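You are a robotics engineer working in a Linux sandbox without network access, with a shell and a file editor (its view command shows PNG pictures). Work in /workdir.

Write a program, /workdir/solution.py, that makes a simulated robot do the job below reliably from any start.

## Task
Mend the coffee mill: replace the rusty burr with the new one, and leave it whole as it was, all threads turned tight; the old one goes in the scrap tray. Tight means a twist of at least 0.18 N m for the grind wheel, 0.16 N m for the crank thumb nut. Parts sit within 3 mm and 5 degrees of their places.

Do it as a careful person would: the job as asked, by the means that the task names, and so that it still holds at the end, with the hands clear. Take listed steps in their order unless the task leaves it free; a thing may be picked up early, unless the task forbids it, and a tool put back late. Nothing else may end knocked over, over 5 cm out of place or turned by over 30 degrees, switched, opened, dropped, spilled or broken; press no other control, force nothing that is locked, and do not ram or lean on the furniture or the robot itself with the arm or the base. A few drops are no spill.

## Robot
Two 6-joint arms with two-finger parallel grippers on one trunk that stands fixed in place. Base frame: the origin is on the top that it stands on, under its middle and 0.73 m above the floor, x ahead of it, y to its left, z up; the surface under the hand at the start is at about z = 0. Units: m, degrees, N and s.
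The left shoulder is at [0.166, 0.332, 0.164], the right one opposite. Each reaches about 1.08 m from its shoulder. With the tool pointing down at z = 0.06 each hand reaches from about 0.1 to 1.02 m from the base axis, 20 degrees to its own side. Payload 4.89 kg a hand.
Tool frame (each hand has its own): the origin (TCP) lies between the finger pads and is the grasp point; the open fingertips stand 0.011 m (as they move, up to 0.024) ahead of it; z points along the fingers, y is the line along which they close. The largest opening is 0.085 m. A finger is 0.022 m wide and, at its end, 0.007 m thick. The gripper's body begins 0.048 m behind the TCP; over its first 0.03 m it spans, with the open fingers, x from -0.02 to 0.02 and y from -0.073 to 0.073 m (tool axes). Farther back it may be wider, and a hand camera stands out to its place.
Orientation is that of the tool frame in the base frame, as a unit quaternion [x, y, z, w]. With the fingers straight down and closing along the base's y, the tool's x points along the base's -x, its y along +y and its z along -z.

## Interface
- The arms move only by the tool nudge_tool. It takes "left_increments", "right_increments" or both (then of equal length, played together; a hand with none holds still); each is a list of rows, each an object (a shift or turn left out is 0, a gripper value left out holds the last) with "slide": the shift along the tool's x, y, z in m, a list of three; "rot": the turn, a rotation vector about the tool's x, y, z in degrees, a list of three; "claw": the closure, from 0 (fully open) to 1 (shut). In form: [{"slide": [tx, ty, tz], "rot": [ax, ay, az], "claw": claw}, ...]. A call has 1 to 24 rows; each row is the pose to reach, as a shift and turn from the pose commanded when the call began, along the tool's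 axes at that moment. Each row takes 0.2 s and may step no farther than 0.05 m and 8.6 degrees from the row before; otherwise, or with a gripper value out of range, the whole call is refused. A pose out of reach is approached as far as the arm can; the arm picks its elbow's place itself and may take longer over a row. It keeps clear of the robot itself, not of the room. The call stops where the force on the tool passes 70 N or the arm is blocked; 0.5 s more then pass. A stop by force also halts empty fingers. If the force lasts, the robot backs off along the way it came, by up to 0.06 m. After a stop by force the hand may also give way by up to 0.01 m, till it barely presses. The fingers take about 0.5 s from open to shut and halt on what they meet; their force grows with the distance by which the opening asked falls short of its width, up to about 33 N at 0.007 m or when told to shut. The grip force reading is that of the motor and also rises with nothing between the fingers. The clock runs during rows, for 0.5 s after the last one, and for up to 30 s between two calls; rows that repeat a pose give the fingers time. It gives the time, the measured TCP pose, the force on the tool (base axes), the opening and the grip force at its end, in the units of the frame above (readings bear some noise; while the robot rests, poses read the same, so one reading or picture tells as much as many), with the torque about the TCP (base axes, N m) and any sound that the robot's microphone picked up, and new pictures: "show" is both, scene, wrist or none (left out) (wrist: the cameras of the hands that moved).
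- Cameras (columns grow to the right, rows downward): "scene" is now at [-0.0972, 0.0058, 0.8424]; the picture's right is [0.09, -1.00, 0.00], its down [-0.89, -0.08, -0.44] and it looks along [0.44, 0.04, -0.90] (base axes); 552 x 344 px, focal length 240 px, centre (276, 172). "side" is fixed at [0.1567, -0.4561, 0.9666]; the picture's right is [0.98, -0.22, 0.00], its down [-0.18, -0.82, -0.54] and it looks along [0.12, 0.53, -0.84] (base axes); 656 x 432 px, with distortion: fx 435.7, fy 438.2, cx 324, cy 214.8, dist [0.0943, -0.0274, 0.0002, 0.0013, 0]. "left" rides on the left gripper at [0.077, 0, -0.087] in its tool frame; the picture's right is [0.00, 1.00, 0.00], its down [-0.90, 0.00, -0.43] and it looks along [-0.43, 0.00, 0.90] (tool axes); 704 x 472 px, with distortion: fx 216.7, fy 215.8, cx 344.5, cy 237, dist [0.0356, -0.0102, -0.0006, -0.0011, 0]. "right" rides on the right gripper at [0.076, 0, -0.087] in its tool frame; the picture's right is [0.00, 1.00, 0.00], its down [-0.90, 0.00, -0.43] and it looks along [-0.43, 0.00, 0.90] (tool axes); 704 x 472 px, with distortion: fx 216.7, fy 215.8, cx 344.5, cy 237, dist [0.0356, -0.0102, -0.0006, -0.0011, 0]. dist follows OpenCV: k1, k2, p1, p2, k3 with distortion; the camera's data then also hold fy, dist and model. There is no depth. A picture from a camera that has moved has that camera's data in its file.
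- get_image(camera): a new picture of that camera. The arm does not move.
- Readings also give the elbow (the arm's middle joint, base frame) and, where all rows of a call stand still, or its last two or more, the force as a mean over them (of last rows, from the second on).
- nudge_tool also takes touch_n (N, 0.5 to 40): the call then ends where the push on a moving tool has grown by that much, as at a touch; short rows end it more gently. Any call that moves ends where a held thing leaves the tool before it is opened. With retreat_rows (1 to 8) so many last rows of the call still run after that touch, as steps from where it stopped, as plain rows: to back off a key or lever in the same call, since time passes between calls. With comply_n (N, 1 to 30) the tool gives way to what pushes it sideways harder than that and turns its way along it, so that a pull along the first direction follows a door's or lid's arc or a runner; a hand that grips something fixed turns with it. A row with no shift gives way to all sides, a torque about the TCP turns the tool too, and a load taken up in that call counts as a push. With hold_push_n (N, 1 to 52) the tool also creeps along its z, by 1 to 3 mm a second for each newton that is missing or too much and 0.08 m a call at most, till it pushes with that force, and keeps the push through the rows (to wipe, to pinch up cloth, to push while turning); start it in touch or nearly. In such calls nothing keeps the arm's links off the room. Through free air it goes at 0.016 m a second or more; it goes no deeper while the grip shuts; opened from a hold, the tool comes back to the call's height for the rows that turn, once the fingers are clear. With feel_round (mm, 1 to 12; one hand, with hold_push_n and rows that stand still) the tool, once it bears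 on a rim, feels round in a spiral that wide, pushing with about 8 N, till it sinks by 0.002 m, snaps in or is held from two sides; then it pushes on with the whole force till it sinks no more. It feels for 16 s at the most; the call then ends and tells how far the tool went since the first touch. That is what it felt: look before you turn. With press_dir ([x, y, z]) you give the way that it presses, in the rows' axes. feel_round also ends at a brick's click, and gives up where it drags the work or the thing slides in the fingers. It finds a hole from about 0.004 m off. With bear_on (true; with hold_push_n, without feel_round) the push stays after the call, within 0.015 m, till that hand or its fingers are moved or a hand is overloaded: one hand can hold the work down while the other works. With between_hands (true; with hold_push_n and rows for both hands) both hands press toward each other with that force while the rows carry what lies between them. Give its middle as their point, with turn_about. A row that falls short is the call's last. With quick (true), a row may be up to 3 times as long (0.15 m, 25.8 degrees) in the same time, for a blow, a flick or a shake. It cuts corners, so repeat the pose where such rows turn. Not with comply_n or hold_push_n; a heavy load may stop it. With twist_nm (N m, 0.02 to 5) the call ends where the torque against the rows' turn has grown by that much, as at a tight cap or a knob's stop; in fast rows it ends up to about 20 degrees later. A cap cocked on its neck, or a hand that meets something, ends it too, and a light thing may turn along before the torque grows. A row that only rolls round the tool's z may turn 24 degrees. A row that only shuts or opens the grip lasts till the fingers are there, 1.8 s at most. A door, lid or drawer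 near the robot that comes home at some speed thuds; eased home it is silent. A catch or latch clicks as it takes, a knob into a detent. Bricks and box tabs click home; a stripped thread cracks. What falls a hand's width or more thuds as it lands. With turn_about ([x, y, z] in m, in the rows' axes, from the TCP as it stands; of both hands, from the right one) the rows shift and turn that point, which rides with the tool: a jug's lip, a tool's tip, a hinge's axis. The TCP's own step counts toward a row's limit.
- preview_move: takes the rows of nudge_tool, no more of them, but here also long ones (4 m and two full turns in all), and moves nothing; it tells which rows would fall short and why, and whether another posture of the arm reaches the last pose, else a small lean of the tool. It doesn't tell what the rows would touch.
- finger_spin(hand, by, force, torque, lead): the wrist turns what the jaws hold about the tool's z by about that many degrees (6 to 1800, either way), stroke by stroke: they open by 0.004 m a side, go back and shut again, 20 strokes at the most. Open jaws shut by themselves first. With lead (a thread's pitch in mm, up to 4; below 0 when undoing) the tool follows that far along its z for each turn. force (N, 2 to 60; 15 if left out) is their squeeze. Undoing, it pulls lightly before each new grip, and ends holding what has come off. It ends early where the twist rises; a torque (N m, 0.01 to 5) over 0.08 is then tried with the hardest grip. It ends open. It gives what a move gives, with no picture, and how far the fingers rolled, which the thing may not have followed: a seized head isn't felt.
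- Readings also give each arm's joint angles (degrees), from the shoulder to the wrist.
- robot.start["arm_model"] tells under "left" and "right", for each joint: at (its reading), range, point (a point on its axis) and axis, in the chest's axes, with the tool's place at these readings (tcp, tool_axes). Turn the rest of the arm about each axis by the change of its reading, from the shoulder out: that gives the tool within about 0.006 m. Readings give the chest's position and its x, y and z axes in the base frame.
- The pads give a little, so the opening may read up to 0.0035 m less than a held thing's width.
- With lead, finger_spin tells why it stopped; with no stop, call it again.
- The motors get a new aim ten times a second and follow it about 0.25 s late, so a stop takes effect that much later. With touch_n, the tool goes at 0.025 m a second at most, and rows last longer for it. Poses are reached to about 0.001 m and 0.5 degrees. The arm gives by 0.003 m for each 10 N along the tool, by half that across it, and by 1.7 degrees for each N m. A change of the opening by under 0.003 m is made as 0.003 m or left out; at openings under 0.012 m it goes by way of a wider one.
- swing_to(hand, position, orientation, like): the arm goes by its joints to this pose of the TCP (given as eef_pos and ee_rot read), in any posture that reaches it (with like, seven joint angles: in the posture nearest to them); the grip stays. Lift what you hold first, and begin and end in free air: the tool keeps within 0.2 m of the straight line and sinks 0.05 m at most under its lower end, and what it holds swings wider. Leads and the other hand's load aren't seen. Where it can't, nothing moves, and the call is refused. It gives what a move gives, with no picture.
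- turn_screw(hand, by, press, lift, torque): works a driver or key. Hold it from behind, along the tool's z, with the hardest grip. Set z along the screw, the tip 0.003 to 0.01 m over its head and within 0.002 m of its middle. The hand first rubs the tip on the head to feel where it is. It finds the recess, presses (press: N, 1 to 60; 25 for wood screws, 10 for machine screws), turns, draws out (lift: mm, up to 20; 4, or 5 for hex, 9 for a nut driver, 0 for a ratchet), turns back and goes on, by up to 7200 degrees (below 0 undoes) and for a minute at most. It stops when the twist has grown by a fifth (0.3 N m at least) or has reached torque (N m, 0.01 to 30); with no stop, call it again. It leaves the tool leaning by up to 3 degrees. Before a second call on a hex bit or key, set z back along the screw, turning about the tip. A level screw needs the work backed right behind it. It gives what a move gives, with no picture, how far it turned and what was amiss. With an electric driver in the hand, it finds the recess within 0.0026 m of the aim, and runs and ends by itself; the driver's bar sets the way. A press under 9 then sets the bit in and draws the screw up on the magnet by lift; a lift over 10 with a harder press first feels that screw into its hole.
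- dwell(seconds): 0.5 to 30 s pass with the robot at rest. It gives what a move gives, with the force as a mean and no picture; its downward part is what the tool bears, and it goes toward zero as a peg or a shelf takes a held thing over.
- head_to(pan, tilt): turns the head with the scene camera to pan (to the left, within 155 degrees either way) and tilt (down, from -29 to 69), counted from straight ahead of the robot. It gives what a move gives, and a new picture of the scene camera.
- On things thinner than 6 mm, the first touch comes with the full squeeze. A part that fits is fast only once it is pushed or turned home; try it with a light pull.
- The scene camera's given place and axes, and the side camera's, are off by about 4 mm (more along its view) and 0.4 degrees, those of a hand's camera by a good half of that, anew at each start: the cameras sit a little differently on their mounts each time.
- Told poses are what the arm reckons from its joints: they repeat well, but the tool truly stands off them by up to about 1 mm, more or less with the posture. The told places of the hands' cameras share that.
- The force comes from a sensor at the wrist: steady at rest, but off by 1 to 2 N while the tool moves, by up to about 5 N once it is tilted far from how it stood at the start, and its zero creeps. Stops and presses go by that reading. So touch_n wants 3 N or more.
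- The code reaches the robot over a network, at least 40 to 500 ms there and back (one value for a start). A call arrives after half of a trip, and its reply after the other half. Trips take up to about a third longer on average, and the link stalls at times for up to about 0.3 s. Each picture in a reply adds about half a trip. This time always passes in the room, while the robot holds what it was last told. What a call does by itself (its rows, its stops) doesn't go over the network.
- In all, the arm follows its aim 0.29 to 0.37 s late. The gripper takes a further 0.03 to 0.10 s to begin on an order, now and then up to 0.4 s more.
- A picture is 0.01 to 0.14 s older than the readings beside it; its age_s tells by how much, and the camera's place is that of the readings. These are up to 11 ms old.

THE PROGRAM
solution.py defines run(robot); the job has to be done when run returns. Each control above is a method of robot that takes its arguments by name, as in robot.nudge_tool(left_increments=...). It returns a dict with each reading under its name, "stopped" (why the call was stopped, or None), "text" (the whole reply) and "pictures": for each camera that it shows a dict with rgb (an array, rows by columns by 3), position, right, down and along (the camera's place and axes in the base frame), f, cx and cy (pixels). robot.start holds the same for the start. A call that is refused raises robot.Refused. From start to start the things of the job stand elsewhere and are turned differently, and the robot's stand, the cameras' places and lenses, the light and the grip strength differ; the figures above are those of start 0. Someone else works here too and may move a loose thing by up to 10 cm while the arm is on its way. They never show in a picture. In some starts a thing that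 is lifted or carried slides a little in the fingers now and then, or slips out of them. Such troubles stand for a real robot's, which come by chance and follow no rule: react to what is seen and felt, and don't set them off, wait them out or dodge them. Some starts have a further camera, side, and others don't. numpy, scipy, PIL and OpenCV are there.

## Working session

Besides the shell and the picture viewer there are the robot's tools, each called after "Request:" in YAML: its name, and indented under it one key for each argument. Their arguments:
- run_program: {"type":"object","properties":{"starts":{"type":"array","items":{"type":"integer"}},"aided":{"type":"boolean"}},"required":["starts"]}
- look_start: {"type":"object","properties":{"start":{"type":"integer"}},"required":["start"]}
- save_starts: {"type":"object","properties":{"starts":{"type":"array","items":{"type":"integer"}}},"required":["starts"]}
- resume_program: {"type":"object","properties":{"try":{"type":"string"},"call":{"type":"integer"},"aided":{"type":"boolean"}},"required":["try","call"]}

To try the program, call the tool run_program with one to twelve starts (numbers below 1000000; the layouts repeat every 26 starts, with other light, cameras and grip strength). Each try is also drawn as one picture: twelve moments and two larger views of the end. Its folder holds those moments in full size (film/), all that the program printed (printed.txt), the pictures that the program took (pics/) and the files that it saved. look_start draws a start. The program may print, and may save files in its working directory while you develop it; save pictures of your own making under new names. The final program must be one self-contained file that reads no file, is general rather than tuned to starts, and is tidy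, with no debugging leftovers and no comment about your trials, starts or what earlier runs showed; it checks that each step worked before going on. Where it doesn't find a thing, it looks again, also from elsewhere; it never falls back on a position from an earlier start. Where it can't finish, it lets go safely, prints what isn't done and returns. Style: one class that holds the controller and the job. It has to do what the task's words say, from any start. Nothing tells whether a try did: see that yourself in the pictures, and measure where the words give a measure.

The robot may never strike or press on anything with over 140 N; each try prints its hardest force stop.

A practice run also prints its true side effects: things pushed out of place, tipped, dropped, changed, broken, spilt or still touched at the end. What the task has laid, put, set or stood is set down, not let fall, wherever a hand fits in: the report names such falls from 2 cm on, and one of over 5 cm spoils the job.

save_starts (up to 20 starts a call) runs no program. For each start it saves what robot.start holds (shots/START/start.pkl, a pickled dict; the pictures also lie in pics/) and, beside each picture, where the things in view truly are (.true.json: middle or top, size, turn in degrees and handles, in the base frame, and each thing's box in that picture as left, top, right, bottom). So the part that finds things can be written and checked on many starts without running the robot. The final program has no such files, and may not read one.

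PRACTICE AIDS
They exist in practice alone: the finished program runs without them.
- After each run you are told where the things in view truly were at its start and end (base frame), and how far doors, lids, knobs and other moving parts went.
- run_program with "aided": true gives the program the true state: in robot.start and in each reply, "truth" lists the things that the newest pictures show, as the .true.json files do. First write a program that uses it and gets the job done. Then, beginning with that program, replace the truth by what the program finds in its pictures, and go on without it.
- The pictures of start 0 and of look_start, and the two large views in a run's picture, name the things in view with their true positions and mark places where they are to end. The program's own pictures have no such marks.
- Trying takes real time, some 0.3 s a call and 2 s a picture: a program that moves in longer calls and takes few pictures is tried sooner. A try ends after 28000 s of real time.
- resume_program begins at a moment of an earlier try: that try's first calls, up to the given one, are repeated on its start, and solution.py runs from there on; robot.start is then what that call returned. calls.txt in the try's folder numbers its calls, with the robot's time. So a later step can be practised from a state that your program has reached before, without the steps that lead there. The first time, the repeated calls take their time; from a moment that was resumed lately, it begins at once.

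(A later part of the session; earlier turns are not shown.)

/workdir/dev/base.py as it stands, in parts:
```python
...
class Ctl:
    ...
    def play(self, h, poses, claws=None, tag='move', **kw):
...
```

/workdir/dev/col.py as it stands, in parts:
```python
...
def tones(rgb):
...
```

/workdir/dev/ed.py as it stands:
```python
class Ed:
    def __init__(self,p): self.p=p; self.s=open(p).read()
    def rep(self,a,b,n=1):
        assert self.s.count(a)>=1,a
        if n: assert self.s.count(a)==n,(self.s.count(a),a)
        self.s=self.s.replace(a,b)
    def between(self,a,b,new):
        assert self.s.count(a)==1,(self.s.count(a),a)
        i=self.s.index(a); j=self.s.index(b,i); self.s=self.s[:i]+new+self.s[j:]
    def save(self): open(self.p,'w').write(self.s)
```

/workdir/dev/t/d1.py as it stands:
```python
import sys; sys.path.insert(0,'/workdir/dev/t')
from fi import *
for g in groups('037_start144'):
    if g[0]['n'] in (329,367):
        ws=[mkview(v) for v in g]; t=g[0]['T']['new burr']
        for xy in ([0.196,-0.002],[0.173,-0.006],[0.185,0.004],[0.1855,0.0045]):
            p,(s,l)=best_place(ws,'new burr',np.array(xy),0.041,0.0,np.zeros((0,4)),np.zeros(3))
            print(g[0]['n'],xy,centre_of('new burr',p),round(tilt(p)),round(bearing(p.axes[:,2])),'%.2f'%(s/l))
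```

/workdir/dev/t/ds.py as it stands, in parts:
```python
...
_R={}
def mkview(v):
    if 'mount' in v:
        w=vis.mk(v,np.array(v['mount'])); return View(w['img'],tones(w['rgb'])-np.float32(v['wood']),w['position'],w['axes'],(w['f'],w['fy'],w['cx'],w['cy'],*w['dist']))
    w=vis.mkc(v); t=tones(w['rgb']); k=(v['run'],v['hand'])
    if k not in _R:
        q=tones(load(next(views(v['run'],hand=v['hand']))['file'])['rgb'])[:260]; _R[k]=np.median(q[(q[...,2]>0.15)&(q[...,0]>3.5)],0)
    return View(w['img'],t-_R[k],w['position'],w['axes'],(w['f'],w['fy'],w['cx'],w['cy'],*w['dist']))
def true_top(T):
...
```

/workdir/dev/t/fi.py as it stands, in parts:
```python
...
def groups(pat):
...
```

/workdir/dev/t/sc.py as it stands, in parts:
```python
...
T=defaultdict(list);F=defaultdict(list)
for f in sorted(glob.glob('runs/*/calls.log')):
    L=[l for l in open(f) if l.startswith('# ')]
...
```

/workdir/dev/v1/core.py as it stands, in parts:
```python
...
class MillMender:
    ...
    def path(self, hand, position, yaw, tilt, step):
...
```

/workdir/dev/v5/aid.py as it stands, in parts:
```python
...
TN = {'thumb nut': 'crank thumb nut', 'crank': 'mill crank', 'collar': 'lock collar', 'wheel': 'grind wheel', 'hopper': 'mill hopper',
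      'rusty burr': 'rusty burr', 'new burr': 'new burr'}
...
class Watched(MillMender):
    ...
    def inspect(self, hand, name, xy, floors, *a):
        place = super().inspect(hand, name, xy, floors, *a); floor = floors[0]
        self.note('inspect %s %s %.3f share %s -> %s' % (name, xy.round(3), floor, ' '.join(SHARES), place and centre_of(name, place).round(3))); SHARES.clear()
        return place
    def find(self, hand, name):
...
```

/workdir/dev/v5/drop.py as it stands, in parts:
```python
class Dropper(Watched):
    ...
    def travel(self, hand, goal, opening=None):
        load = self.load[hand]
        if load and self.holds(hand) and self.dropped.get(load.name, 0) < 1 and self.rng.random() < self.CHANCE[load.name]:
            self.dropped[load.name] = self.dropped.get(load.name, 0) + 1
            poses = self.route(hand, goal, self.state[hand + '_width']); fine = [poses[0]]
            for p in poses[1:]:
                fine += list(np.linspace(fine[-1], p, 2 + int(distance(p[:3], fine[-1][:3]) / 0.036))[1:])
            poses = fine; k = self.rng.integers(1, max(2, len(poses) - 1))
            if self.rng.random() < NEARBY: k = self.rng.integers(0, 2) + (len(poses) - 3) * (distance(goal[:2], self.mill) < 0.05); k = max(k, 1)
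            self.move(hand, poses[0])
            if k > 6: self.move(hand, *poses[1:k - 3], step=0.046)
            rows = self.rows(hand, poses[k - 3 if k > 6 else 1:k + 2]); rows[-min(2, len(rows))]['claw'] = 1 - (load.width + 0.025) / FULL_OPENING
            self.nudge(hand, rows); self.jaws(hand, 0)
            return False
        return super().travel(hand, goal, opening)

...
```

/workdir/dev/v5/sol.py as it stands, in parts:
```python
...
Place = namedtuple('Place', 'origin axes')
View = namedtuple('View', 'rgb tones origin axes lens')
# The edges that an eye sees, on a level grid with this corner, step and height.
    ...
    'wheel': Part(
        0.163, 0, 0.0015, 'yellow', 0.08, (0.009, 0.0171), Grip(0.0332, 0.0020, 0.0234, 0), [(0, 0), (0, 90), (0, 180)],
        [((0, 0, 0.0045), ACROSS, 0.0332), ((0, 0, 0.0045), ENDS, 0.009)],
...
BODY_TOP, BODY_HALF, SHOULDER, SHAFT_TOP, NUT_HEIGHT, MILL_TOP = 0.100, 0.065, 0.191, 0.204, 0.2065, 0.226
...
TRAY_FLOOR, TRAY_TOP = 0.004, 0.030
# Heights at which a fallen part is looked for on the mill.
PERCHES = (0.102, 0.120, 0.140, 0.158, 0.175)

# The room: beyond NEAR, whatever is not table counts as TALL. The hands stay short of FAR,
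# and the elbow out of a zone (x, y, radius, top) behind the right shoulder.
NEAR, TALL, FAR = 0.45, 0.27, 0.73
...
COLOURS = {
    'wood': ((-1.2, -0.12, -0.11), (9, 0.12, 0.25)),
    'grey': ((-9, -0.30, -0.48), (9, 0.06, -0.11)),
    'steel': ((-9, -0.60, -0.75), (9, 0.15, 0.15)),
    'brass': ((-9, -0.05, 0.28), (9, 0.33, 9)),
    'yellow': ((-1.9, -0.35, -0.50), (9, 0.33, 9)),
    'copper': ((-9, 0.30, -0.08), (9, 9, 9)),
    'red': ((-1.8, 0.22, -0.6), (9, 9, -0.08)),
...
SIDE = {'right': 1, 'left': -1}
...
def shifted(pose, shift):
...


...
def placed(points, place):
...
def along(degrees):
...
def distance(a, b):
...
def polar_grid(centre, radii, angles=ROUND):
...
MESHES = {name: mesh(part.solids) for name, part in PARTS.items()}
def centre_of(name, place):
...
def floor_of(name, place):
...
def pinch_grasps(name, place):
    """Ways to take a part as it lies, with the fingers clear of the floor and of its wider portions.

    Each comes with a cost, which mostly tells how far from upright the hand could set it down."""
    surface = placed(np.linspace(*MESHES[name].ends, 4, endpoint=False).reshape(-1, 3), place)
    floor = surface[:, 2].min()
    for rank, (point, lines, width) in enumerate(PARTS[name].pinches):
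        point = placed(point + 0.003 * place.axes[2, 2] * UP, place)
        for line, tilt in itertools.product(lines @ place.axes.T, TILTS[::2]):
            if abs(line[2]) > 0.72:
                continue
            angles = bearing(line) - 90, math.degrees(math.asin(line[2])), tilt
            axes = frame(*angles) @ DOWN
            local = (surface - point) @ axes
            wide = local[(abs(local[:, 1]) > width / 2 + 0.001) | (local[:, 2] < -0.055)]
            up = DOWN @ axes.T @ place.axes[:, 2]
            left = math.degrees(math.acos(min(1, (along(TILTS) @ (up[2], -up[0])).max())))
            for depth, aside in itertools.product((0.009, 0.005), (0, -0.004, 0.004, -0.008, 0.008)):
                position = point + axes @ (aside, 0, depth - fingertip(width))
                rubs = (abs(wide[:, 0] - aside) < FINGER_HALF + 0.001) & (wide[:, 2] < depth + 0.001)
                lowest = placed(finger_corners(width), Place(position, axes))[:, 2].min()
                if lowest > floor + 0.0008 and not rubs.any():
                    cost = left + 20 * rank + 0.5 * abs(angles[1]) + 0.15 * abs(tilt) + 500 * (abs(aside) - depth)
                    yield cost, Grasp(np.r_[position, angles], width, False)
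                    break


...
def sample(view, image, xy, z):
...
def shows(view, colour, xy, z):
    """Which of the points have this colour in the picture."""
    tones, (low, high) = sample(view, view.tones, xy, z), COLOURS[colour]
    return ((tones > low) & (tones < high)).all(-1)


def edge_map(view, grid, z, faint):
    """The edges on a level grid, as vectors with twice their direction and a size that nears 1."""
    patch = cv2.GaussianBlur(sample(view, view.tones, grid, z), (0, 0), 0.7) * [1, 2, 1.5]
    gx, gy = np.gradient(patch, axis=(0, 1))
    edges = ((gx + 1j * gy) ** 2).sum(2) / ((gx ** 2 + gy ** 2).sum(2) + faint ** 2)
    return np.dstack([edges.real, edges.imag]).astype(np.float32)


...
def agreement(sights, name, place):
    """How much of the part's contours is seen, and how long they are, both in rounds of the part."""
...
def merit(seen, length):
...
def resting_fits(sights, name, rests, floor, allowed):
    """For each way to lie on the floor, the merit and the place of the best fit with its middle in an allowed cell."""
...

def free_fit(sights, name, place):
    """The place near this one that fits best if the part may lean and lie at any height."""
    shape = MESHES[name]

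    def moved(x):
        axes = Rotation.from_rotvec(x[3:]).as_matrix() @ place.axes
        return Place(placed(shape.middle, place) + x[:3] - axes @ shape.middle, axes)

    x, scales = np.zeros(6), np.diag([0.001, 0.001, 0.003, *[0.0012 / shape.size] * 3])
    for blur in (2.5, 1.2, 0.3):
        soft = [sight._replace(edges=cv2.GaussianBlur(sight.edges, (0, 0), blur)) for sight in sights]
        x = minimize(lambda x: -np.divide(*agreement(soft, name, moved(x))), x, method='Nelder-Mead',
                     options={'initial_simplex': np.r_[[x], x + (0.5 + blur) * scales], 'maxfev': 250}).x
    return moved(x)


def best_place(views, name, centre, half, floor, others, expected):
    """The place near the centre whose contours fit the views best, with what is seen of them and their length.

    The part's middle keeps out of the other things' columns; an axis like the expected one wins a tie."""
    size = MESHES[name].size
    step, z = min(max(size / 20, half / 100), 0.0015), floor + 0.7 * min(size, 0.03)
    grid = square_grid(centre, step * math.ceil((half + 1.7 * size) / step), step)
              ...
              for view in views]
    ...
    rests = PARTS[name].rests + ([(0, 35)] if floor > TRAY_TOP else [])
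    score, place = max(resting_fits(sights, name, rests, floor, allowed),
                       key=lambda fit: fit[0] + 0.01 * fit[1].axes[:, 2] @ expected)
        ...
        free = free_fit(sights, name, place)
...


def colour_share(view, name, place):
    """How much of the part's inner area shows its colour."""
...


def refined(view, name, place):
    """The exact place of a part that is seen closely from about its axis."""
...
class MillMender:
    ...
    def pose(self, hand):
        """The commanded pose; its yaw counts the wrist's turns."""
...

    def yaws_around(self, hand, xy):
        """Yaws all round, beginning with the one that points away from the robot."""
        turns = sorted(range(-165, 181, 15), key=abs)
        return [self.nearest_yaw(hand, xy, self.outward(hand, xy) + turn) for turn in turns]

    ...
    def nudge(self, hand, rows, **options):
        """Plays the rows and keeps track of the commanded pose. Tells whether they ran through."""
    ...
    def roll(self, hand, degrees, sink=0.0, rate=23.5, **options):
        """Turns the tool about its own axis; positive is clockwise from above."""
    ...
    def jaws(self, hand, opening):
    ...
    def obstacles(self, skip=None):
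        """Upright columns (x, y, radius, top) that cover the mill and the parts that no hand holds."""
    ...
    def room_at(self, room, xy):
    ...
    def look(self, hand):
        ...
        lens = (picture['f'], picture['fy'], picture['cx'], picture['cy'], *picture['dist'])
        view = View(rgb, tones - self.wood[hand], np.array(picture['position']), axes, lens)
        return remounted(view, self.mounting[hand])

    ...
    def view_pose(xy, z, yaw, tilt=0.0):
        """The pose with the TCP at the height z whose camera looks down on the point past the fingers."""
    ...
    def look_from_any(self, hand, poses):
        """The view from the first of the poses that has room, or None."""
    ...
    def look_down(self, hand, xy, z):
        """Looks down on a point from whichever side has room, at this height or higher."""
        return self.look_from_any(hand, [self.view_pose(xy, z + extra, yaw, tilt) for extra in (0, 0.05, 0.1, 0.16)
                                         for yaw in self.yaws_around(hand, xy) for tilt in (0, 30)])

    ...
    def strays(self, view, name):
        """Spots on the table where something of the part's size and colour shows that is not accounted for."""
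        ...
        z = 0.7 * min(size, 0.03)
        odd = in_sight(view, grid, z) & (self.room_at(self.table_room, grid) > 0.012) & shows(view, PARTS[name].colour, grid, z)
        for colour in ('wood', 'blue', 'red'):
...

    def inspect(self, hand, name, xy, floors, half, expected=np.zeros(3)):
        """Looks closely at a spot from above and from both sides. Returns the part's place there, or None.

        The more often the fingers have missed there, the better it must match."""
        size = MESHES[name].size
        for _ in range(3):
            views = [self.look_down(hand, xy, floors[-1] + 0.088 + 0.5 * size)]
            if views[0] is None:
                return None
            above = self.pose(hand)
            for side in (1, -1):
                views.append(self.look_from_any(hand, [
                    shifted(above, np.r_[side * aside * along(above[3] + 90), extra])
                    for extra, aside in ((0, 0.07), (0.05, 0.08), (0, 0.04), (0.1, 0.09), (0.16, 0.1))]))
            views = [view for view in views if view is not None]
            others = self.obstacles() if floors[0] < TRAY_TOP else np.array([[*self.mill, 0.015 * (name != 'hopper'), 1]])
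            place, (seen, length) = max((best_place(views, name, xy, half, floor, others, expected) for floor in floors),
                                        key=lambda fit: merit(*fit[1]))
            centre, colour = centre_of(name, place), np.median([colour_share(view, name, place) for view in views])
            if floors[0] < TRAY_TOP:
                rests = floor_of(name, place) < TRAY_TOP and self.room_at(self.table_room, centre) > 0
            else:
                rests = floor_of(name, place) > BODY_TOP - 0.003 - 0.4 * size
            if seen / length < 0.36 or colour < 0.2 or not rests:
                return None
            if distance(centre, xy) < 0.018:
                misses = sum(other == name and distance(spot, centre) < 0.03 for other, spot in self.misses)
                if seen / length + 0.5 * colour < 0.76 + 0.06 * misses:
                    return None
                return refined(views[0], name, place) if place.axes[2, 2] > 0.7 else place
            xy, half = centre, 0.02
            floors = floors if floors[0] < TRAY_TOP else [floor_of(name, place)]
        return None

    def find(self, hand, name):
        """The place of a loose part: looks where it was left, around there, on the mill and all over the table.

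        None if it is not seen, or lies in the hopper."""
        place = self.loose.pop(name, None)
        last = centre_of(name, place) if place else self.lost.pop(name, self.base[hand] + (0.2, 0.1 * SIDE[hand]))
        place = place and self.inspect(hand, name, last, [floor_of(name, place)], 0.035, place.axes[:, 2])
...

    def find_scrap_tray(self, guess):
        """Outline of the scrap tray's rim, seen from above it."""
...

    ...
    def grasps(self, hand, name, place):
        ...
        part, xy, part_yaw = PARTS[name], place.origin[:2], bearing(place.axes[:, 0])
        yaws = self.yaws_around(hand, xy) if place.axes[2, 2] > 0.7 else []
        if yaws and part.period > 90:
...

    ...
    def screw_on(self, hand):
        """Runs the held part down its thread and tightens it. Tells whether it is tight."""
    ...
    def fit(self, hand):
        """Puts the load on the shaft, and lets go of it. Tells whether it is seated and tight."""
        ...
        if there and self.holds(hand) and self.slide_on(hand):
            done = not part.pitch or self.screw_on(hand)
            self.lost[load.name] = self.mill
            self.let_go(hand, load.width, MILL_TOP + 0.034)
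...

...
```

```bash
cd /workdir; cat > /tmp/e3.py <<'E'
import sys; sys.path.insert(0,'/workdir/dev')
from ed import Ed
e=Ed('/workdir/dev/v5/sol.py')
e.between("def free_fit(sights, name, place):","def best_place",'''def polished(sights, name, place, free):
    """The place near this one that fits best: as the part lies or, if it is free, with any lean and height."""
    shape = MESHES[name]
    ways = np.diag([0.001, 0.001, 0.003, *[0.0012 / shape.size] * 3])[slice(None) if free else [0, 1, 5]]

    def moved(x):
        axes = Rotation.from_rotvec(x @ ways[:, 3:]).as_matrix() @ place.axes
        return Place(placed(shape.middle, place) + x @ ways[:, :3] - axes @ shape.middle, axes)

    x = np.zeros(len(ways))
    for blur in (2.5, 1.2, 0.3) if free else (1.2, 0.3):
        soft = [sight._replace(edges=cv2.GaussianBlur(sight.edges, (0, 0), blur)) for sight in sights]
        simplex = np.r_[[x], x + (0.5 + blur) * np.eye(len(x))]
        x = minimize(lambda x: -np.divide(*agreement(soft, name, moved(x))), x, method='Nelder-Mead',
                     options={'initial_simplex': simplex, 'maxfev': 7 * len(x) ** 2}).x
    return moved(x)


''')
e.between("    score, place = max(resting_fits(","def colour_share",'''
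    def worth(place):
        return merit(*agreement(sights, name, place)) + 0.01 * place.axes[:, 2] @ expected

    fits = [place for _, place in sorted(resting_fits(sights, name, rests, floor, allowed), key=lambda fit: -fit[0])[:4]]
    place = max((polished(sights, name, place, False) for place in fits), key=worth)
    if floor > TRAY_TOP or place.axes[:, 2] @ expected < 0.99 or worth(place) < 0.2:
        free = polished(sights, name, place, True)
        apart = free.axes[:, 2] @ place.axes[:, 2] < 0.985 or abs(floor_of(name, free) - floor) > 0.003
        if floor > TRAY_TOP or (apart and worth(free) > worth(place) + 0.12):
            place = free
    return place, agreement(sights, name, place)


''')
e.rep("View = namedtuple('View', 'rgb tones origin axes lens')","View = namedtuple('View', 'rgb tones grain origin axes lens')")
e.rep('''    """Which of the points have this colour in the picture."""
    tones, (low, high) = sample(view, view.tones, xy, z), COLOURS[colour]
    return ((tones > low) & (tones < high)).all(-1)
''','''    """Which of the points have this colour in the picture. Steel mirrors what is round it, and is told by its glitter."""
    tones, (low, high) = sample(view, view.tones, xy, z), COLOURS[colour]
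    return ((tones > low) & (tones < high)).all(-1) & (colour != 'steel' or sample(view, view.grain, xy, z) > 0.04)
''')
e.rep("""        view = View(rgb, tones - self.wood[hand], np.array(picture['position']), axes, lens)
""","""        grain = cv2.GaussianBlur(abs(green - cv2.GaussianBlur(green, (0, 0), 3)), (0, 0), 1.5)
        view = View(rgb, tones - self.wood[hand], grain, np.array(picture['position']), axes, lens)
""")
e.save()
e=Ed('/workdir/dev/t/ds.py')
e.rep("return View(w['img'],tones(w['rgb'])-np.float32(v['wood']),","return View(w['img'],tones(w['rgb'])-np.float32(v['wood']),grain(w['rgb']),")
e.rep("return View(w['img'],t-_R[k],","return View(w['img'],t-_R[k],grain(w['rgb']),")
e.rep("def mkview(v):","def grain(rgb):\n    g=tones(rgb)[...,0]; return cv2.GaussianBlur(abs(g-cv2.GaussianBlur(g,(0,0),3)),(0,0),1.5)\ndef mkview(v):")
e.save()
E
python /tmp/e3.py; python dev/t/d1.py;  python dev/t/tx.py '03[2-7]*' | sort -k6,6n | cut -c1-100; python dev/t/fi.py odd '03[67]*' | cut -c1-110
```

```text
329 [0.196, -0.002] [0.18 0.  ] 111 -23 0.42
329 [0.173, -0.006] [0.18 0.  ] 111 -23 0.42
329 [0.185, 0.004] [0.18 0.  ] 111 -22 0.41
329 [0.1855, 0.0045] [0.18 0.  ] 111 -22 0.42
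367 [0.196, -0.002] [0.18 0.  ] 111 -26 0.41
367 [0.173, -0.006] [0.18 0.  ] 111 -26 0.41
367 [0.185, 0.004] [0.18 0.  ] 111 -26 0.41
367 [0.1855, 0.0045] [0.18 0.  ] 111 -26 0.41
start142 274 near 5 err 0 tilt 2/0 share 0.82 col 0.78 tex 0.96
start144 329 near 12 err 0 tilt 111/111 share 0.41 col 0.93 tex 0.93
start145 346 near 6 err 0 tilt 111/111 share 0.46 col 0.89 tex 0.89
start138 255 near 1 err 1 tilt 1/0 share 0.77 col 0.81 tex 0.94
start144 299 near 2 err 1 tilt 1/0 share 0.78 col 0.80 tex 0.95
start144 367 near 15 err 1 tilt 111/111 share 0.41 col 0.88 tex 0.88
start146 248 near 5 err 1 tilt 1/0 share 0.77 col 0.62 tex 0.91
start142 307 near 12 err 2 tilt 125/128 share 0.44 col 0.63 tex 0.81
start138 285 near 29 err 18 tilt 99/0 share 0.22 col 0.23 tex 0.35
start138 375 near 37 err 35 tilt 111/0 share 0.21 col 0.17 tex 0.45
start138 592 near 113 err 65 tilt 111/0 share 0.25 col 0.11 tex 0.18
start138 481 near 99 err 108 tilt 110/0 share 0.01 col 0.00 tex 0.00
start138 465 near 85 err 190 tilt 111/0 share 0.01 col 0.00 tex 0.00
start138 710 near 331 err 343 tilt 111/0 share 0.26 col 0.23 tex 0.43
start138 614 near 345 err 344 tilt 111/0 share 0.41 col 0.49 tex 0.74
start138 682 near 353 err 345 tilt 111/0 share 0.31 col 0.23 tex 0.41
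start138 623 near 358 err 346 tilt 111/0 share 0.31 col 0.29 tex 0.45
start138 639 near 371 err 348 tilt 111/0 share 0.31 col 0.24 tex 0.40
start138 673 near 327 err 348 tilt 107/0 share 0.50 col 0.39 tex 0.57
start138 656 near 386 err 386 tilt 99/0 share 0.47 col 0.31 tex 0.35
start138 691 near 439 err 414 tilt 111/0 share 0.35 col 0.15 tex 0.43
start138 700 near 416 err 414 tilt 96/0 share 0.38 col 0.37 tex 0.45
start138 720 near 665 err 691 tilt 104/0 share 0.34 col 0.65 tex 0.95
start143 591 crank err [2.9 0.1 2.8] tilt 75/75 share 0.62 col 0.57 7.8s 
start143 600 crank err [ 3.  -0.1  2.8] tilt 75/75 share 0.70 col 0.54 7.5s 
start144 109 crank err [0.5 0.4 2.8] tilt 75/75 share 0.78 col 0.58 7.8s 
start145 109 collar err [-0.3 -0.6 -0.5] tilt 0/180 share 0.65 col 0.92 1.0s 
start145 346 new burr err [-0.   0.4  0.3] tilt 111/111 share 0.46 col 0.88 0.8s 
start145 533 wheel err [ 14.1 -36.4  16.6] tilt 88/80 share 0.78 col 1.00 12.1s ['0.59', '0.55', '0.51', '0.07
start145 543 wheel err [-27.7   5.   13.1] tilt 89/80 share 0.74 col 0.95 12.6s ['0.56', '0.52', '0.51', '0.07
start145 679 wheel err [-27.4   3.6  13.3] tilt 78/80 share 0.70 col 0.88 12.4s ['0.28', '0.48', '0.22', '0.14
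start145 689 wheel err [16.5 20.3 25. ] tilt 93/80 share 0.57 col 0.11 12.0s ['0.14', '0.11', '0.23', '0.21', 
start145 699 wheel err [17.  19.7 21.9] tilt 87/80 share 0.56 col 0.11 12.4s ['0.14', '0.21', '0.22', '0.18', 
start145 709 wheel err [17.3 19.9 17. ] tilt 87/80 share 0.55 col 0.15 11.8s ['0.15', '0.23', '0.20', '0.10', 
start145 719 wheel err [18.1 18.7 23. ] tilt 88/80 share 0.54 col 0.08 11.4s ['0.14', '-0.01', '0.19', '0.18',
start145 729 wheel err [16.9 19.4 23.6] tilt 87/80 share 0.57 col 0.05 11.6s ['0.04', '0.15', '0.20', '0.21', 
start145 738 wheel err [15.2 20.8 18.2] tilt 88/80 share 0.54 col 0.11 11.6s ['0.02', '0.01', '0.18', '0.18', 
start138 285 new burr err [0.1 0.8 0.9] tilt 1/0 share 0.51 col 0.40 9.5s ['0.22', '-0.46', '0.06', '-109.31',
start138 360 new burr err [ 4.5 76.2 -6.6] tilt 145/0 share 0.43 col 0.71 9.7s ['-0.32', '-0.00', '0.01', '-0.
start138 375 new burr err [29.1 -6.9  7.8] tilt 35/0 share 0.11 col 0.24 8.9s ['-0.40', '-1.60', '-0.39', '-30
start138 733 new burr err [-0.6 -0.7  1.6] tilt 0/0 share 0.69 col 0.93 9.2s ['0.65', '-0.21', '-0.40', '-0.37
start138 743 new burr err [-0.3 -0.2  1.2] tilt 0/0 share 0.74 col 0.93 9.1s ['0.76', '0.70', '-0.35', '-0.31'
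start142 307 new burr err [ 1.6 -0.6  1. ] tilt 127/128 share 0.44 col 0.61 0.8s 
start142 460 wheel err [  5.3 -38.5   9.1] tilt 88/80 share 0.69 col 0.68 11.1s ['0.24', '0.39', '0.31', '0.18
start142 470 wheel err [  7.6 -40.    6. ] tilt 95/80 share 0.65 col 0.57 11.2s ['0.25', '0.37', '0.34', '0.17
start142 512 wheel err [ 0.4 -0.7  1. ] tilt 90/90 share 0.65 col 1.00 0.8s 
start142 604 wheel err [ 0.3 -0.8  1. ] tilt 90/90 share 0.65 col 1.00 0.8s 
start142 629 wheel err [ 0.1  0.9 -0.5] tilt 180/180 share 0.85 col 1.00 0.8s 
start142 654 wheel err [1.1 0.4 1. ] tilt 90/90 share 0.62 col 0.98 0.8s 
start142 955 crank err [-0.1 -0.1  2.8] tilt 75/75 share 0.79 col 0.55 7.0s 
start142 968 crank err [-0.   0.2  2.8] tilt 75/75 share 0.79 col 0.56 6.8s 
start144 109 crank err [-0.  -0.6  2.8] tilt 75/75 share 0.77 col 0.64 7.0s 
start144 121 crank err [ 0.6 -1.1  2.8] tilt 75/75 share 0.72 col 0.57 4.8s 
start144 329 new burr err [ 0.  -0.1  0.3] tilt 111/111 share 0.41 col 0.94 0.8s 
start144 367 new burr err [-0.2 -0.3  0.3] tilt 111/111 share 0.41 col 0.88 0.8s 
start144 541 crank err [ 0.3 -1.   2.8] tilt 75/75 share 0.73 col 0.58 4.6s 
start145 398 wheel err [-22.8  -5.3  19.2] tilt 89/139 share 0.79 col 0.97 11.1s ['0.61', '0.52', '0.50', '0.2
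start145 408 wheel err [ 20.3 -47.2  14.5] tilt 95/139 share 0.71 col 0.94 10.9s ['0.50', '0.46', '0.43', '0.2
start145 458 wheel err [ 0.3  0.3 -0.1] tilt 25/156 share 0.80 col 0.98 11.4s ['0.67', '0.63', '0.11', '-0.09'
start145 468 wheel err [ 0.5  0.8 -0.2] tilt 25/156 share 0.87 col 0.86 12.4s ['0.81', '0.73', '-0.24', '-0.19
start145 489 wheel err [ 0.2 -0.1 -0.2] tilt 25/156 share 0.81 col 0.97 11.7s ['0.69', '0.65', '0.10', '-0.10'
start145 499 wheel err [0.6 0.5 0.3] tilt 25/156 share 0.86 col 0.89 11.7s ['0.79', '0.72', '-0.24', '-0.22', 
start145 522 wheel err [-0.5  0.7 -0.5] tilt 180/180 share 0.85 col 1.00 0.9s 
start145 565 wheel err [-0.2  0.9 -0.5] tilt 180/180 share 0.85 col 1.00 0.9s 
start145 644 wheel err [0.9 0.4 1. ] tilt 90/90 share 0.62 col 0.95 1.0s 
start146 320 new burr err [-0.   0.2  0.9] tilt 1/0 share 0.68 col 0.93 10.1s ['0.61', '0.57', '-0.18', '-0.12
start146 330 new burr err [0.1 1.  0.1] tilt 0/0 share 0.67 col 0.87 10.3s ['0.58', '-0.31', '-0.29', '-0.13',
start146 389 hopper err [ 2.  -0.1  0.2] tilt 177/180 share 0.85 col 0.66 2.1s 
start146 396 hopper err [ 0.6 -0.8  1.9] tilt 178/180 share 0.85 col 0.65 2.0s 
start147 124 collar err [ 1.1  0.4 -0.5] tilt 0/180 share 0.77 col 1.00 1.1s 
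start147 302 new burr err [ 1.  -0.7  0.6] tilt 0/0 share 0.66 col 0.91 10.5s ['0.55', '0.53', '-0.11', '-0.21
start147 312 new burr err [ 1.6 -0.2  1. ] tilt 1/0 share 0.68 col 0.90 10.1s ['0.61', '0.55', '-0.27', '-0.18
start147 437 collar err [ 1.   0.4 -0.5] tilt 0/180 share 0.76 col 1.00 1.0s 
```

```bash
cd /workdir; sed -i "s|glob.glob('runs/\*/calls.log')|glob.glob('runs/'+sys.argv[1]+'/calls.log')|; s|v\[:5\]|v[:4]|" dev/t/sc.py; python dev/t/sc.py '03[2-9]*' | awk '/^true/{t=1} /^false/{t=0} {if(t|| $0 ~ /=(0\.[6-9]|1\.)/ || $0 ~ /^false/) print}' | cut -c1-130
```

```text
true
('collar', '0') 13 0.64+c0.91=1.09 0.68+c1.00=1.18 0.74+c0.98=1.23 0.78+c0.94=1.25
('crank', '0') 11 0.60+c0.75=0.97 0.61+c0.74=0.98 0.63+c0.72=0.99 0.59+c0.80=0.99
('crank', '2') 1 0.72+c0.75=1.09
('crank', '75') 8 0.66+c0.46=0.89 0.59+c0.63=0.91 0.68+c0.59=0.98 0.73+c0.52=0.99
('hopper', '0') 24 0.36+c0.58=0.65 0.38+c0.58=0.67 0.42+c0.54=0.69 0.41+c0.58=0.70
('hopper', '146') 1 0.39+c0.63=0.71
('hopper', '177') 1 0.84+c0.67=1.17
('hopper', '179') 1 0.85+c0.66=1.18
('hopper', '62') 2 0.64+c0.65=0.97 0.71+c0.70=1.06
('new burr', '0') 17 0.44+c0.98=0.93 0.77+c0.61=1.07 0.62+c1.00=1.12 0.74+c0.79=1.14
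('new burr', '1') 1 0.67+c0.97=1.16
('new burr', '111') 2 0.38+c1.00=0.88 0.42+c1.00=0.92
('new burr', '120') 2 0.29+c0.91=0.74 0.41+c0.88=0.85
('new burr', '122') 1 0.26+c0.96=0.74
('new burr', '138') 1 0.25+c0.96=0.73
('rusty burr', '0') 10 0.75+c0.93=1.21 0.75+c0.97=1.23 0.76+c0.96=1.24 0.75+c0.98=1.24
('thumb nut', '0') 8 0.88+c0.65=1.21 0.89+c0.66=1.22 0.86+c0.72=1.22 0.91+c0.66=1.24
('thumb nut', '90') 1 0.68+c0.95=1.16
('wheel', '0') 13 0.74+c1.00=1.24 0.79+c1.00=1.29 0.79+c1.00=1.29 0.80+c1.00=1.30
('wheel', '180') 1 0.83+c1.00=1.33
('wheel', '24') 1 0.87+c0.88=1.31
('wheel', '26') 1 0.86+c0.89=1.30
('wheel', '90') 4 0.54+c0.98=1.03 0.57+c0.94=1.04 0.58+c1.00=1.08 0.59+c1.00=1.09
('wheel', '97') 1 0.56+c0.95=1.04
('wheel', '99') 1 0.22+c0.97=0.70
false/none
('hopper', '0') 13 0.65+c0.52=0.91 0.62+c0.51=0.88 0.41+c0.54=0.68 0.40+c0.54=0.67
('hopper', '26') 1 0.46+c0.46=0.69
('hopper', '7') 2 0.62+c0.51=0.87 0.62+c0.50=0.87
('hopper', '8') 1 0.61+c0.51=0.86
('new burr', '100') 2 0.40+c0.90=0.85 0.40+c0.89=0.84
('new burr', '103') 1 0.34+c1.00=0.84
('new burr', '104') 2 0.37+c0.98=0.86 0.20+c1.00=0.70
('new burr', '106') 1 0.45+c0.62=0.76
('new burr', '107') 1 0.45+c0.81=0.85
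('new burr', '108') 1 0.32+c0.82=0.73
('new burr', '111') 18 0.28+c1.00=0.78 0.25+c1.00=0.75 0.26+c0.91=0.72 0.21+c1.00=0.71
('new burr', '114') 1 0.20+c1.00=0.70
('new burr', '116') 1 0.27+c1.00=0.77
('new burr', '141') 1 0.25+c1.00=0.75
('new burr', '94') 1 0.24+c1.00=0.74
('new burr', '98') 2 0.34+c1.00=0.84 0.37+c0.82=0.78
('wheel', '102') 1 0.58+c0.71=0.93
('wheel', '104') 1 0.39+c0.68=0.73
('wheel', '180') 1 0.82+c1.00=1.32
('wheel', '78') 2 0.64+c0.98=1.13 0.57+c1.00=1.07
('wheel', '81') 1 0.23+c1.00=0.73
('wheel', '85') 1 0.61+c1.00=1.11
('wheel', '86') 1 0.59+c1.00=1.09
('wheel', '87') 5 0.78+c1.00=1.28 0.53+c1.00=1.03 0.53+c1.00=1.03 0.52+c1.00=1.02
('wheel', '88') 5 0.55+c1.00=1.05 0.53+c1.00=1.03 0.52+c1.00=1.02 0.44+c1.00=0.94
('wheel', '90') 6 0.50+c1.00=1.00 0.50+c1.00=1.00 0.49+c1.00=0.99 0.44+c0.97=0.93
('wheel', '92') 2 0.72+c0.83=1.14 0.61+c1.00=1.11
('wheel', '94') 1 0.62+c1.00=1.12
('wheel', '98') 1 0.57+c1.00=1.07
```

```bash
cd /workdir; cat > dev/t/wc.py <<'E'
import sys; sys.path.insert(0,'/workdir/dev/t')
from fi import *
ims=[];lab=[]
for pat in sys.argv[1:]:
  for g in groups(pat):
    if g[0]['part']!='wheel' or len(g)<2: continue
    t=g[0]['T'].get('grind wheel'); ws=[mkview(v) for v in g]
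    if not t or distance(ws[0].origin[:2],t['centre'][:2])>0.03 or t['centre'][2]>0.05: continue
    c=np.array(t['centre']); s=''
    for w in ws:
        pts=polar_grid(c[:2],(0.009,0.012,0.015)) if t['tilt']%180<5 else polar_grid(c[:2],(0.001,0.003))
        z=0.009 if t['tilt']%180<5 else c[2]+0.005
        s+=' [%5.2f %5.2f %5.2f]'%tuple(np.median(sample(w,w.tones,pts,z).reshape(-1,3),0))
    print(g[0]['run'][:3]+g[0]['run'][-3:],t['tilt'],s)
E
python dev/t/wc.py '02[1-9]*' '03*' | cut -c1-90
```

```text
026130 0  [ 0.23 -0.06  0.30] [ 0.36 -0.17 -0.22] [-0.13  0.08  0.53]
026131 0  [ 0.33 -0.11  0.23] [-1.06  0.15  0.67] [ 0.41 -0.20 -0.21]
027130 0  [ 0.14 -0.05  0.31] [ 0.32 -0.14 -0.22] [-0.09  0.07  0.53]
027132 0  [ 0.34 -0.17 -0.28] [ 0.37 -0.15  0.06] [ 0.35 -0.13  0.18]
028133 0  [ 0.49 -0.13  0.17] [ 0.49 -0.16 -0.23] [ 0.40 -0.01  0.40]
028134 0  [ 0.38 -0.19 -0.14] [ 0.38 -0.19 -0.33] [ 0.34 -0.15  0.24]
028135 0  [ 0.31 -0.18 -0.22] [ 0.31 -0.18 -0.24] [ 0.17 -0.05  0.37]
028136 0  [ 0.40 -0.15 -0.27] [ 0.40 -0.15 -0.22] [ 0.40 -0.15 -0.01]
028137 0  [ 0.39 -0.16 -0.24] [ 0.45 -0.18 -0.15] [ 0.24 -0.08  0.26]
028140 0  [ 0.15  0.06  0.52] [-0.71  0.11  0.57] [-0.00  0.07  0.54]
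028141 0  [ 0.30  0.01  0.44] [-0.84  0.12  0.63] [ 0.56 -0.20 -0.28]
031132 0  [ 0.43 -0.15 -0.14] [ 0.33 -0.17 -0.25] [ 0.21 -0.01  0.39]
031132 0  [ 0.38 -0.13  0.16] [ 0.40 -0.17 -0.25] [ 0.19 -0.01  0.39]
031135 0  [ 0.31 -0.18 -0.02] [ 0.31 -0.18 -0.32] [ 0.27 -0.15  0.30]
031141 0  [ 0.57 -0.21 -0.21] [ 0.56 -0.20 -0.16] [ 0.46 -0.10  0.25]
031141 0  [ 0.43 -0.07  0.40] [-0.89  0.12  0.64] [ 0.57 -0.21 -0.30]
036143 0  [ 0.34 -0.19 -0.13] [ 0.34 -0.19 -0.32] [ 0.30 -0.16  0.32]
036145 0  [ 0.46 -0.15  0.10] [ 0.46 -0.17 -0.24] [ 0.25  0.02  0.43]
037138 0  [ 0.38  0.01  0.43] [-0.16  0.09  0.54]
037142 0  [ 0.36 -0.13 -0.03] [ 0.40 -0.14 -0.22] [ 0.23  0.03  0.48]
037142 0  [ 0.38 -0.12  0.16] [ 0.40 -0.14 -0.09] [ 0.14  0.05  0.49]
037142 90  [-0.45  0.07  0.30] [-0.57  0.11  0.52] [ 0.25 -0.10 -0.01]
037142 90  [-0.15  0.00  0.05] [-0.52  0.10  0.52] [ 0.23 -0.09  0.02]
037142 180  [ 0.07  0.06  0.50] [-1.06  0.12  0.63] [ 0.37 -0.14 -0.04]
037142 90  [-0.03  0.06  0.48] [-1.14  0.22  0.90] [-1.18  0.20  0.82]
037142 0  [ 0.10  0.06  0.51] [-1.02  0.12  0.62] [ 0.37 -0.14 -0.08]
037142 0  [ 0.21  0.02  0.46] [-0.96  0.12  0.60] [ 0.28 -0.14 -0.15]
037144 0  [ 0.39 -0.08  0.29] [-1.00  0.13  0.62] [ 0.41 -0.12 -0.23]
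037145 0  [ 0.49 -0.17 -0.17] [ 0.47 -0.16 -0.08] [ 0.33 -0.01  0.41]
037145 180  [ 0.05  0.06  0.52] [-1.01  0.12  0.62] [ 0.40 -0.10  0.23]
037145 180  [ 0.10  0.06  0.51] [-1.08  0.12  0.64] [ 0.44 -0.12  0.22]
037145 90  [-0.06  0.06  0.49] [-1.09  0.25  0.84] [-1.28  0.18  0.64]
037145 0  [ 0.00  0.07  0.53] [-1.09  0.12  0.64] [ 0.49 -0.17 -0.15]
037147 0  [ 0.40 -0.15 -0.04] [ 0.44 -0.15 -0.30] [ 0.37 -0.09  0.26]
```

```bash
cd /workdir; cat > /tmp/e4.py <<'E'
import sys; sys.path.insert(0,'/workdir/dev')
from ed import Ed
e=Ed('/workdir/dev/v5/sol.py')
e.rep("""    'yellow': ((-1.9, -0.35, -0.50), (9, 0.33, 9)),
""","""    'glare': ((0.2, -0.35, -0.50), (9, -0.05, 9)),
""")
e.rep("0.0015, 'yellow', 0.08","0.0015, 'brass or glare', 0.08")
e.between('''    """Which of the points have this colour in the picture.''',"def edge_map",'''    """Which of the points have this colour in the picture. Steel mirrors what is round it, and is told by its glitter."""
    tones = sample(view, view.tones, xy, z)
    found = np.any([((tones > low) & (tones < high)).all(-1) for low, high in map(COLOURS.get, colour.split(' or '))], 0)
    return found & (sample(view, view.grain, xy, z) > 0.04) if colour == 'steel' else found


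''')
e.rep('''        return self.look_from_any(hand, [self.view_pose(xy, z + extra, yaw, tilt) for extra in (0, 0.05, 0.1, 0.16)
                                         for yaw in self.yaws_around(hand, xy) for tilt in (0, 30)])''',
'''        return self.look_from_any(hand, [self.view_pose(xy, z + extra, yaw, tilt) for extra in (0, 0.05, 0.1, 0.16)
                                         for tilt in (0, 30) for yaw in self.yaws_around(hand, xy, 30)])''')
e.rep('''    def yaws_around(self, hand, xy):''','''    def yaws_around(self, hand, xy, step):''')
e.rep("turns = sorted(range(-165, 181, 15), key=abs)","turns = sorted(range(step - 180, 181, step), key=abs)")
e.rep("yaws = self.yaws_around(hand, xy) if","yaws = self.yaws_around(hand, xy, 15) if")
e.rep("(self.room_at(self.table_room, grid) > 0.012) & shows","(self.room_at(self.table_room, grid) > 0.015) & shows")
e.between("    def inspect(self, hand","    def find_scrap_tray",'''    def inspect(self, hand, name, xy, floors, half, expected=np.zeros(3)):
        """Looks closely at a spot from above and from both sides. Returns how well the part matches there, and its place.

        The match counts for less where the fingers have missed before."""
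        size, on_mill = MESHES[name].size, floors[0] > TRAY_TOP
        for _ in range(3):
            views = [self.look_down(hand, xy, floors[-1] + 0.088 + 0.5 * size)]
            if views[0] is None:
                break
            above = self.pose(hand)
            for side in (1, -1):
                views.append(self.look_from_any(hand, [
                    shifted(above, np.r_[side * aside * along(above[3] + 90), extra])
                    for extra, aside in ((0, 0.07), (0.05, 0.08), (0, 0.04), (0.1, 0.09), (0.16, 0.1))]))
            views = [view for view in views if view is not None]
            others = np.array([[*self.mill, 0.015 * (name != 'hopper'), 1]]) if on_mill else self.obstacles()
            place, (seen, length) = max((best_place(views, name, xy, half, floor, others, expected) for floor in floors),
                                        key=lambda fit: merit(*fit[1]))
            centre, floor = centre_of(name, place), floor_of(name, place)
            colour = np.median([colour_share(view, name, place) for view in views])
            if on_mill:
                hidden = 'hopper' in self.mounted and distance(centre, self.mill) < 0.052 and floor < 0.15
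                rests = floor > BODY_TOP - 0.003 - 0.4 * size and not hidden
            else:
                rests = floor < TRAY_TOP and self.room_at(self.table_room, centre) > 0
            if seen / length < 0.34 or colour < 0.2 or not rests:
                break
            if distance(centre, xy) < 0.018:
                misses = sum(other == name and distance(spot, centre) < 0.03 for other, spot in self.misses)
                return seen / length + 0.5 * colour - 0.06 * misses, refined(views[0], name, place) if place.axes[2, 2] > 0.7 else place
            xy, half, floors = centre, 0.02, [floor] if on_mill else floors
        return 0.0, None

    def hiding_places(self, hand, name, last):
        """Looks round for a part, and yields what is worth a close look (point, floors, half width), likeliest first."""
        around = [*(self.mill + 0.15 * along(np.arange(0, 360, 90))),
                  *((x, SIDE[hand] * y) for x in (0.2, 0.45) for y in (-0.45, -0.2, 0.05, 0.25))]
        tried = []
        for number, spot in enumerate([last] + sorted(np.array(around), key=lambda spot: distance(spot, last))):
            view = self.look_down(hand, spot, 0.26)
            for xy, floor in sorted(self.strays(view, name), key=lambda stray: distance(stray[0], last))[:4] if view else []:
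                if all(distance(xy, other) > 0.02 for other in tried):
                    tried.append(xy)
                    yield xy, [floor], 0.02 + MESHES[name].size
            if number == 0:
                yield self.mill, PERCHES, 0.08
            if number == 4:
                for xy in self.mill + 0.055 * along(self.mill_yaw + np.arange(45, 360, 90)):
                    yield xy, PERCHES[:1], 0.05

    def find(self, hand, name):
        """The place of a loose part: looks where it was left, around there, on the mill and all over the table.

        The longer the search, the weaker a match it is content with. None if the part is not seen."""
        place = self.loose.pop(name, None)
        last = centre_of(name, place) if place else self.lost.pop(name, self.mill)
        best = self.inspect(hand, name, last, [floor_of(name, place)], 0.035, place.axes[:, 2]) if place else (0.0, None)
        spots = self.hiding_places(hand, name, last)
        for tries in range(5 * bool(place), 45):
            spot = best[0] < max(LIKELY, SURE - 0.015 * tries) and next(spots, None)
            if not spot:
                break
            best = max(best, self.inspect(hand, name, *spot), key=lambda found: found[0])
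        if best[0] < LIKELY:
            self.lost[name] = last
            return None
        self.loose[name] = best[1]
        return best[1]

''')
e.rep("""PERCHES = (0.102, 0.120, 0.140, 0.158, 0.175)
""","""PERCHES = (0.102, 0.120, 0.140, 0.158, 0.175)
# How well a part's outline and colour match where it is surely, and where it is likely, seen.
SURE, LIKELY = 0.86, 0.70
""")
e.rep("    floor = surface[:, 2].min()\n","    floor = max(surface[:, 2].min(), 0)\n")
e.rep("""            done = not part.pitch or self.screw_on(hand)
""","""            if part.period in (90, 360):
                self.roll(hand, -3)  # Tightening the nut drags it the other way in its play.
            done = not part.pitch or self.screw_on(hand)
""")
e.save()
e=Ed('/workdir/dev/v5/aid.py')
e.rep("place = super().inspect(hand, name, xy, floors, *a); floor = floors[0]","score, place = super().inspect(hand, name, xy, floors, *a); floor = floors[0]")
e.rep("""SHARES.clear()
        return place""","""SHARES.clear()
        return score, place""")
e.save()
e=Ed('/workdir/dev/v5/drop.py')
e.rep("            self.nudge(hand, rows); self.jaws(hand, 0)","            self.nudge(hand, rows); self.jaws(hand, 0); print('drop', end=' ')")
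e.save()
E
python /tmp/e4.py; cat > dev/t/wx.py <<'E'
import sys; sys.path.insert(0,'/workdir/dev/t')
from fi import *
from multiprocessing import Pool
def job(g):
    name=g[0]['part']; t=g[0]['T'].get(TN[name]); ws=[mkview(v) for v in g]; xy=ws[0].origin[:2]
    tilt0=math.degrees(math.asin(np.clip(Rotation.from_quat(g[0]['rot']).as_matrix()[2,0],-1,1)))
    if abs(tilt0)>10: return
    p,(seen,length)=best_place(ws,name,xy,0.02+MESHES[name].size,0.0,np.zeros((0,4)),np.zeros(3))
    err=distance(centre_of(name,p),t['centre'][:2])*1000; c=np.median([colour_share(w,name,p) for w in ws])
    return (g[0]['run'][:3]+g[0]['run'][-3:],g[0]['n'],'near %.0f err %.0f'%(distance(xy,t['centre'][:2])*1000,err),'tilt %.0f/%s fl %.3f'%(tilt(p),t['tilt'],floor_of(name,p)),'share %.2f col %.2f = %.2f'%(seen/length,c,seen/length+c/2))
if __name__=='__main__':
    gs=[g for pat in sys.argv[2:] for g in groups(pat) if g[0]['part']==sys.argv[1] and len(g)>1 and g[0]['pos'][2]<0.2]
    with Pool(2) as P:
        for r in P.map(job,gs):
            if r: print(*r)
E
python dev/t/wx.py wheel '03[2-7]*' | sort -k6,6n | cut -c1-100; python dev/t/wx.py hopper '03[67]*' | sort -k6,6n | cut -c1-100
```

```text
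037144 452 near 4 err 0 tilt 0/0 fl 0.000 share 0.79 col 0.83 = 1.21
037145 667 near 2 err 0 tilt 0/0 fl 0.000 share 0.85 col 0.83 = 1.26
036143 471 near 3 err 1 tilt 0/0 fl 0.000 share 0.81 col 0.83 = 1.22
036145 504 near 5 err 1 tilt 0/0 fl 0.000 share 0.84 col 0.80 = 1.24
037138 881 near 4 err 1 tilt 0/0 fl -0.000 share 0.88 col 0.83 = 1.29
037142 405 near 5 err 1 tilt 0/0 fl 0.000 share 0.86 col 0.82 = 1.26
037142 430 near 5 err 1 tilt 0/0 fl 0.000 share 0.77 col 0.86 = 1.20
037142 512 near 4 err 1 tilt 90/90 fl 0.000 share 0.65 col 0.89 = 1.10
037142 604 near 6 err 1 tilt 90/90 fl 0.000 share 0.64 col 0.86 = 1.08
037142 629 near 4 err 1 tilt 180/180 fl 0.000 share 0.85 col 0.82 = 1.26
037142 654 near 7 err 1 tilt 90/90 fl 0.000 share 0.62 col 0.89 = 1.06
037142 677 near 5 err 1 tilt 0/0 fl 0.000 share 0.85 col 0.83 = 1.27
037142 701 near 9 err 1 tilt 0/0 fl 0.000 share 0.85 col 0.83 = 1.26
037145 369 near 4 err 1 tilt 0/0 fl 0.000 share 0.84 col 0.83 = 1.25
037145 522 near 3 err 1 tilt 180/180 fl 0.000 share 0.85 col 0.83 = 1.27
037145 565 near 3 err 1 tilt 180/180 fl 0.000 share 0.85 col 0.83 = 1.27
037145 644 near 8 err 1 tilt 90/90 fl 0.000 share 0.62 col 0.80 = 1.02
037147 371 near 2 err 1 tilt 0/0 fl -0.000 share 0.82 col 0.80 = 1.22
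037145 468 near 4 err 7 tilt 90/156 fl 0.000 share 0.23 col 0.22 = 0.33
037145 499 near 4 err 7 tilt 90/156 fl 0.000 share 0.21 col 0.28 = 0.35
036145 709 near 52 err 44 tilt 90/80 fl 0.000 share 0.06 col 0.22 = 0.17
036145 689 near 47 err 58 tilt 90/80 fl 0.000 share 0.02 col 0.00 = 0.02
036145 738 near 53 err 59 tilt 90/80 fl 0.000 share 0.02 col 0.11 = 0.07
036145 699 near 55 err 61 tilt 75/80 fl -0.035 share 0.18 col 0.00 = 0.18
036145 679 near 18 err 65 tilt 90/80 fl -0.000 share 0.14 col 0.00 = 0.14
036145 719 near 54 err 65 tilt 104/80 fl -0.033 share 0.18 col 0.00 = 0.18
036145 729 near 52 err 68 tilt 90/80 fl 0.000 share 0.00 col 0.05 = 0.02
037145 621 near 149 err 152 tilt 180/180 fl 0.000 share 0.84 col 0.83 = 1.26
036145 591 near 314 err 305 tilt 102/80 fl -0.047 share 0.28 col 0.00 = 0.28
036145 600 near 313 err 308 tilt 91/80 fl -0.016 share 0.12 col 0.00 = 0.12
036145 581 near 314 err 309 tilt 90/80 fl 0.000 share 0.02 col 0.00 = 0.02
036145 634 near 314 err 311 tilt 90/80 fl 0.000 share 0.18 col 0.00 = 0.18
036145 610 near 313 err 315 tilt 105/80 fl -0.008 share 0.13 col 0.00 = 0.13
037145 449 near 599 err 614 tilt 105/156 fl -0.008 share 0.55 col 0.00 = 0.55
036143 339 near 41 err 0 tilt 0/0 fl 0.000 share 0.80 col 0.55 = 1.07
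036145 409 near 3 err 0 tilt 0/0 fl 0.000 share 0.85 col 0.53 = 1.12
036145 429 near 22 err 0 tilt 0/0 fl 0.000 share 0.85 col 0.52 = 1.11
036145 465 near 27 err 0 tilt 0/0 fl 0.000 share 0.85 col 0.52 = 1.10
036145 474 near 7 err 0 tilt 0/0 fl 0.000 share 0.85 col 0.52 = 1.11
036143 351 near 25 err 1 tilt 0/0 fl 0.000 share 0.84 col 0.52 = 1.10
036143 382 near 9 err 1 tilt 0/0 fl 0.000 share 0.87 col 0.54 = 1.14
036143 442 near 9 err 1 tilt 0/0 fl 0.000 share 0.87 col 0.55 = 1.15
036145 438 near 6 err 1 tilt 0/0 fl 0.000 share 0.85 col 0.53 = 1.12
036145 647 near 3 err 1 tilt 0/0 fl 0.000 share 0.84 col 0.52 = 1.11
037138 773 near 52 err 1 tilt 0/0 fl 0.000 share 0.56 col 0.50 = 0.81
037138 784 near 12 err 1 tilt 0/0 fl 0.000 share 0.77 col 0.51 = 1.03
037138 853 near 11 err 1 tilt 0/0 fl 0.000 share 0.82 col 0.52 = 1.08
037142 373 near 3 err 1 tilt 0/0 fl 0.000 share 0.86 col 0.52 = 1.11
037142 563 near 26 err 1 tilt 0/0 fl 0.000 share 0.87 col 0.53 = 1.14
037142 572 near 9 err 1 tilt 0/0 fl 0.000 share 0.85 col 0.52 = 1.11
037144 421 near 1 err 1 tilt 0/0 fl 0.000 share 0.85 col 0.51 = 1.11
037145 336 near 3 err 1 tilt 0/0 fl 0.000 share 0.85 col 0.52 = 1.11
037145 535 near 4 err 1 tilt 0/0 fl 0.000 share 0.85 col 0.52 = 1.10
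037146 170 near 28 err 1 tilt 0/0 fl 0.000 share 0.77 col 0.53 = 1.03
037146 179 near 3 err 1 tilt 0/0 fl 0.000 share 0.86 col 0.53 = 1.13
037146 359 near 3 err 1 tilt 0/0 fl 0.000 share 0.85 col 0.53 = 1.12
037146 396 near 3 err 1 tilt 179/180 fl -0.026 share 0.85 col 0.65 = 1.17
037146 473 near 27 err 1 tilt 0/0 fl 0.000 share 0.71 col 0.54 = 0.98
036143 410 near 29 err 2 tilt 0/0 fl 0.000 share 0.70 col 0.56 = 0.98
037138 813 near 11 err 2 tilt 62/62 fl 0.000 share 0.73 col 0.65 = 1.06
037138 837 near 12 err 2 tilt 62/62 fl 0.000 share 0.73 col 0.70 = 1.08
037142 539 near 36 err 2 tilt 0/0 fl 0.000 share 0.65 col 0.53 = 0.92
037146 389 near 26 err 2 tilt 178/180 fl -0.028 share 0.85 col 0.66 = 1.18
037146 427 near 25 err 2 tilt 0/0 fl 0.000 share 0.75 col 0.54 = 1.02
037146 574 near 27 err 2 tilt 0/0 fl 0.000 share 0.71 col 0.55 = 0.99
037146 667 near 28 err 2 tilt 0/0 fl 0.000 share 0.71 col 0.55 = 0.99
037147 341 near 4 err 2 tilt 0/0 fl 0.000 share 0.86 col 0.52 = 1.12
037142 525 near 76 err 20 tilt 64/0 fl -0.017 share 0.36 col 0.53 = 0.62
036143 329 near 43 err 27 tilt 0/0 fl 0.000 share 0.43 col 0.44 = 0.65
037146 412 near 91 err 31 tilt 68/0 fl -0.062 share 0.52 col 0.58 = 0.81
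```

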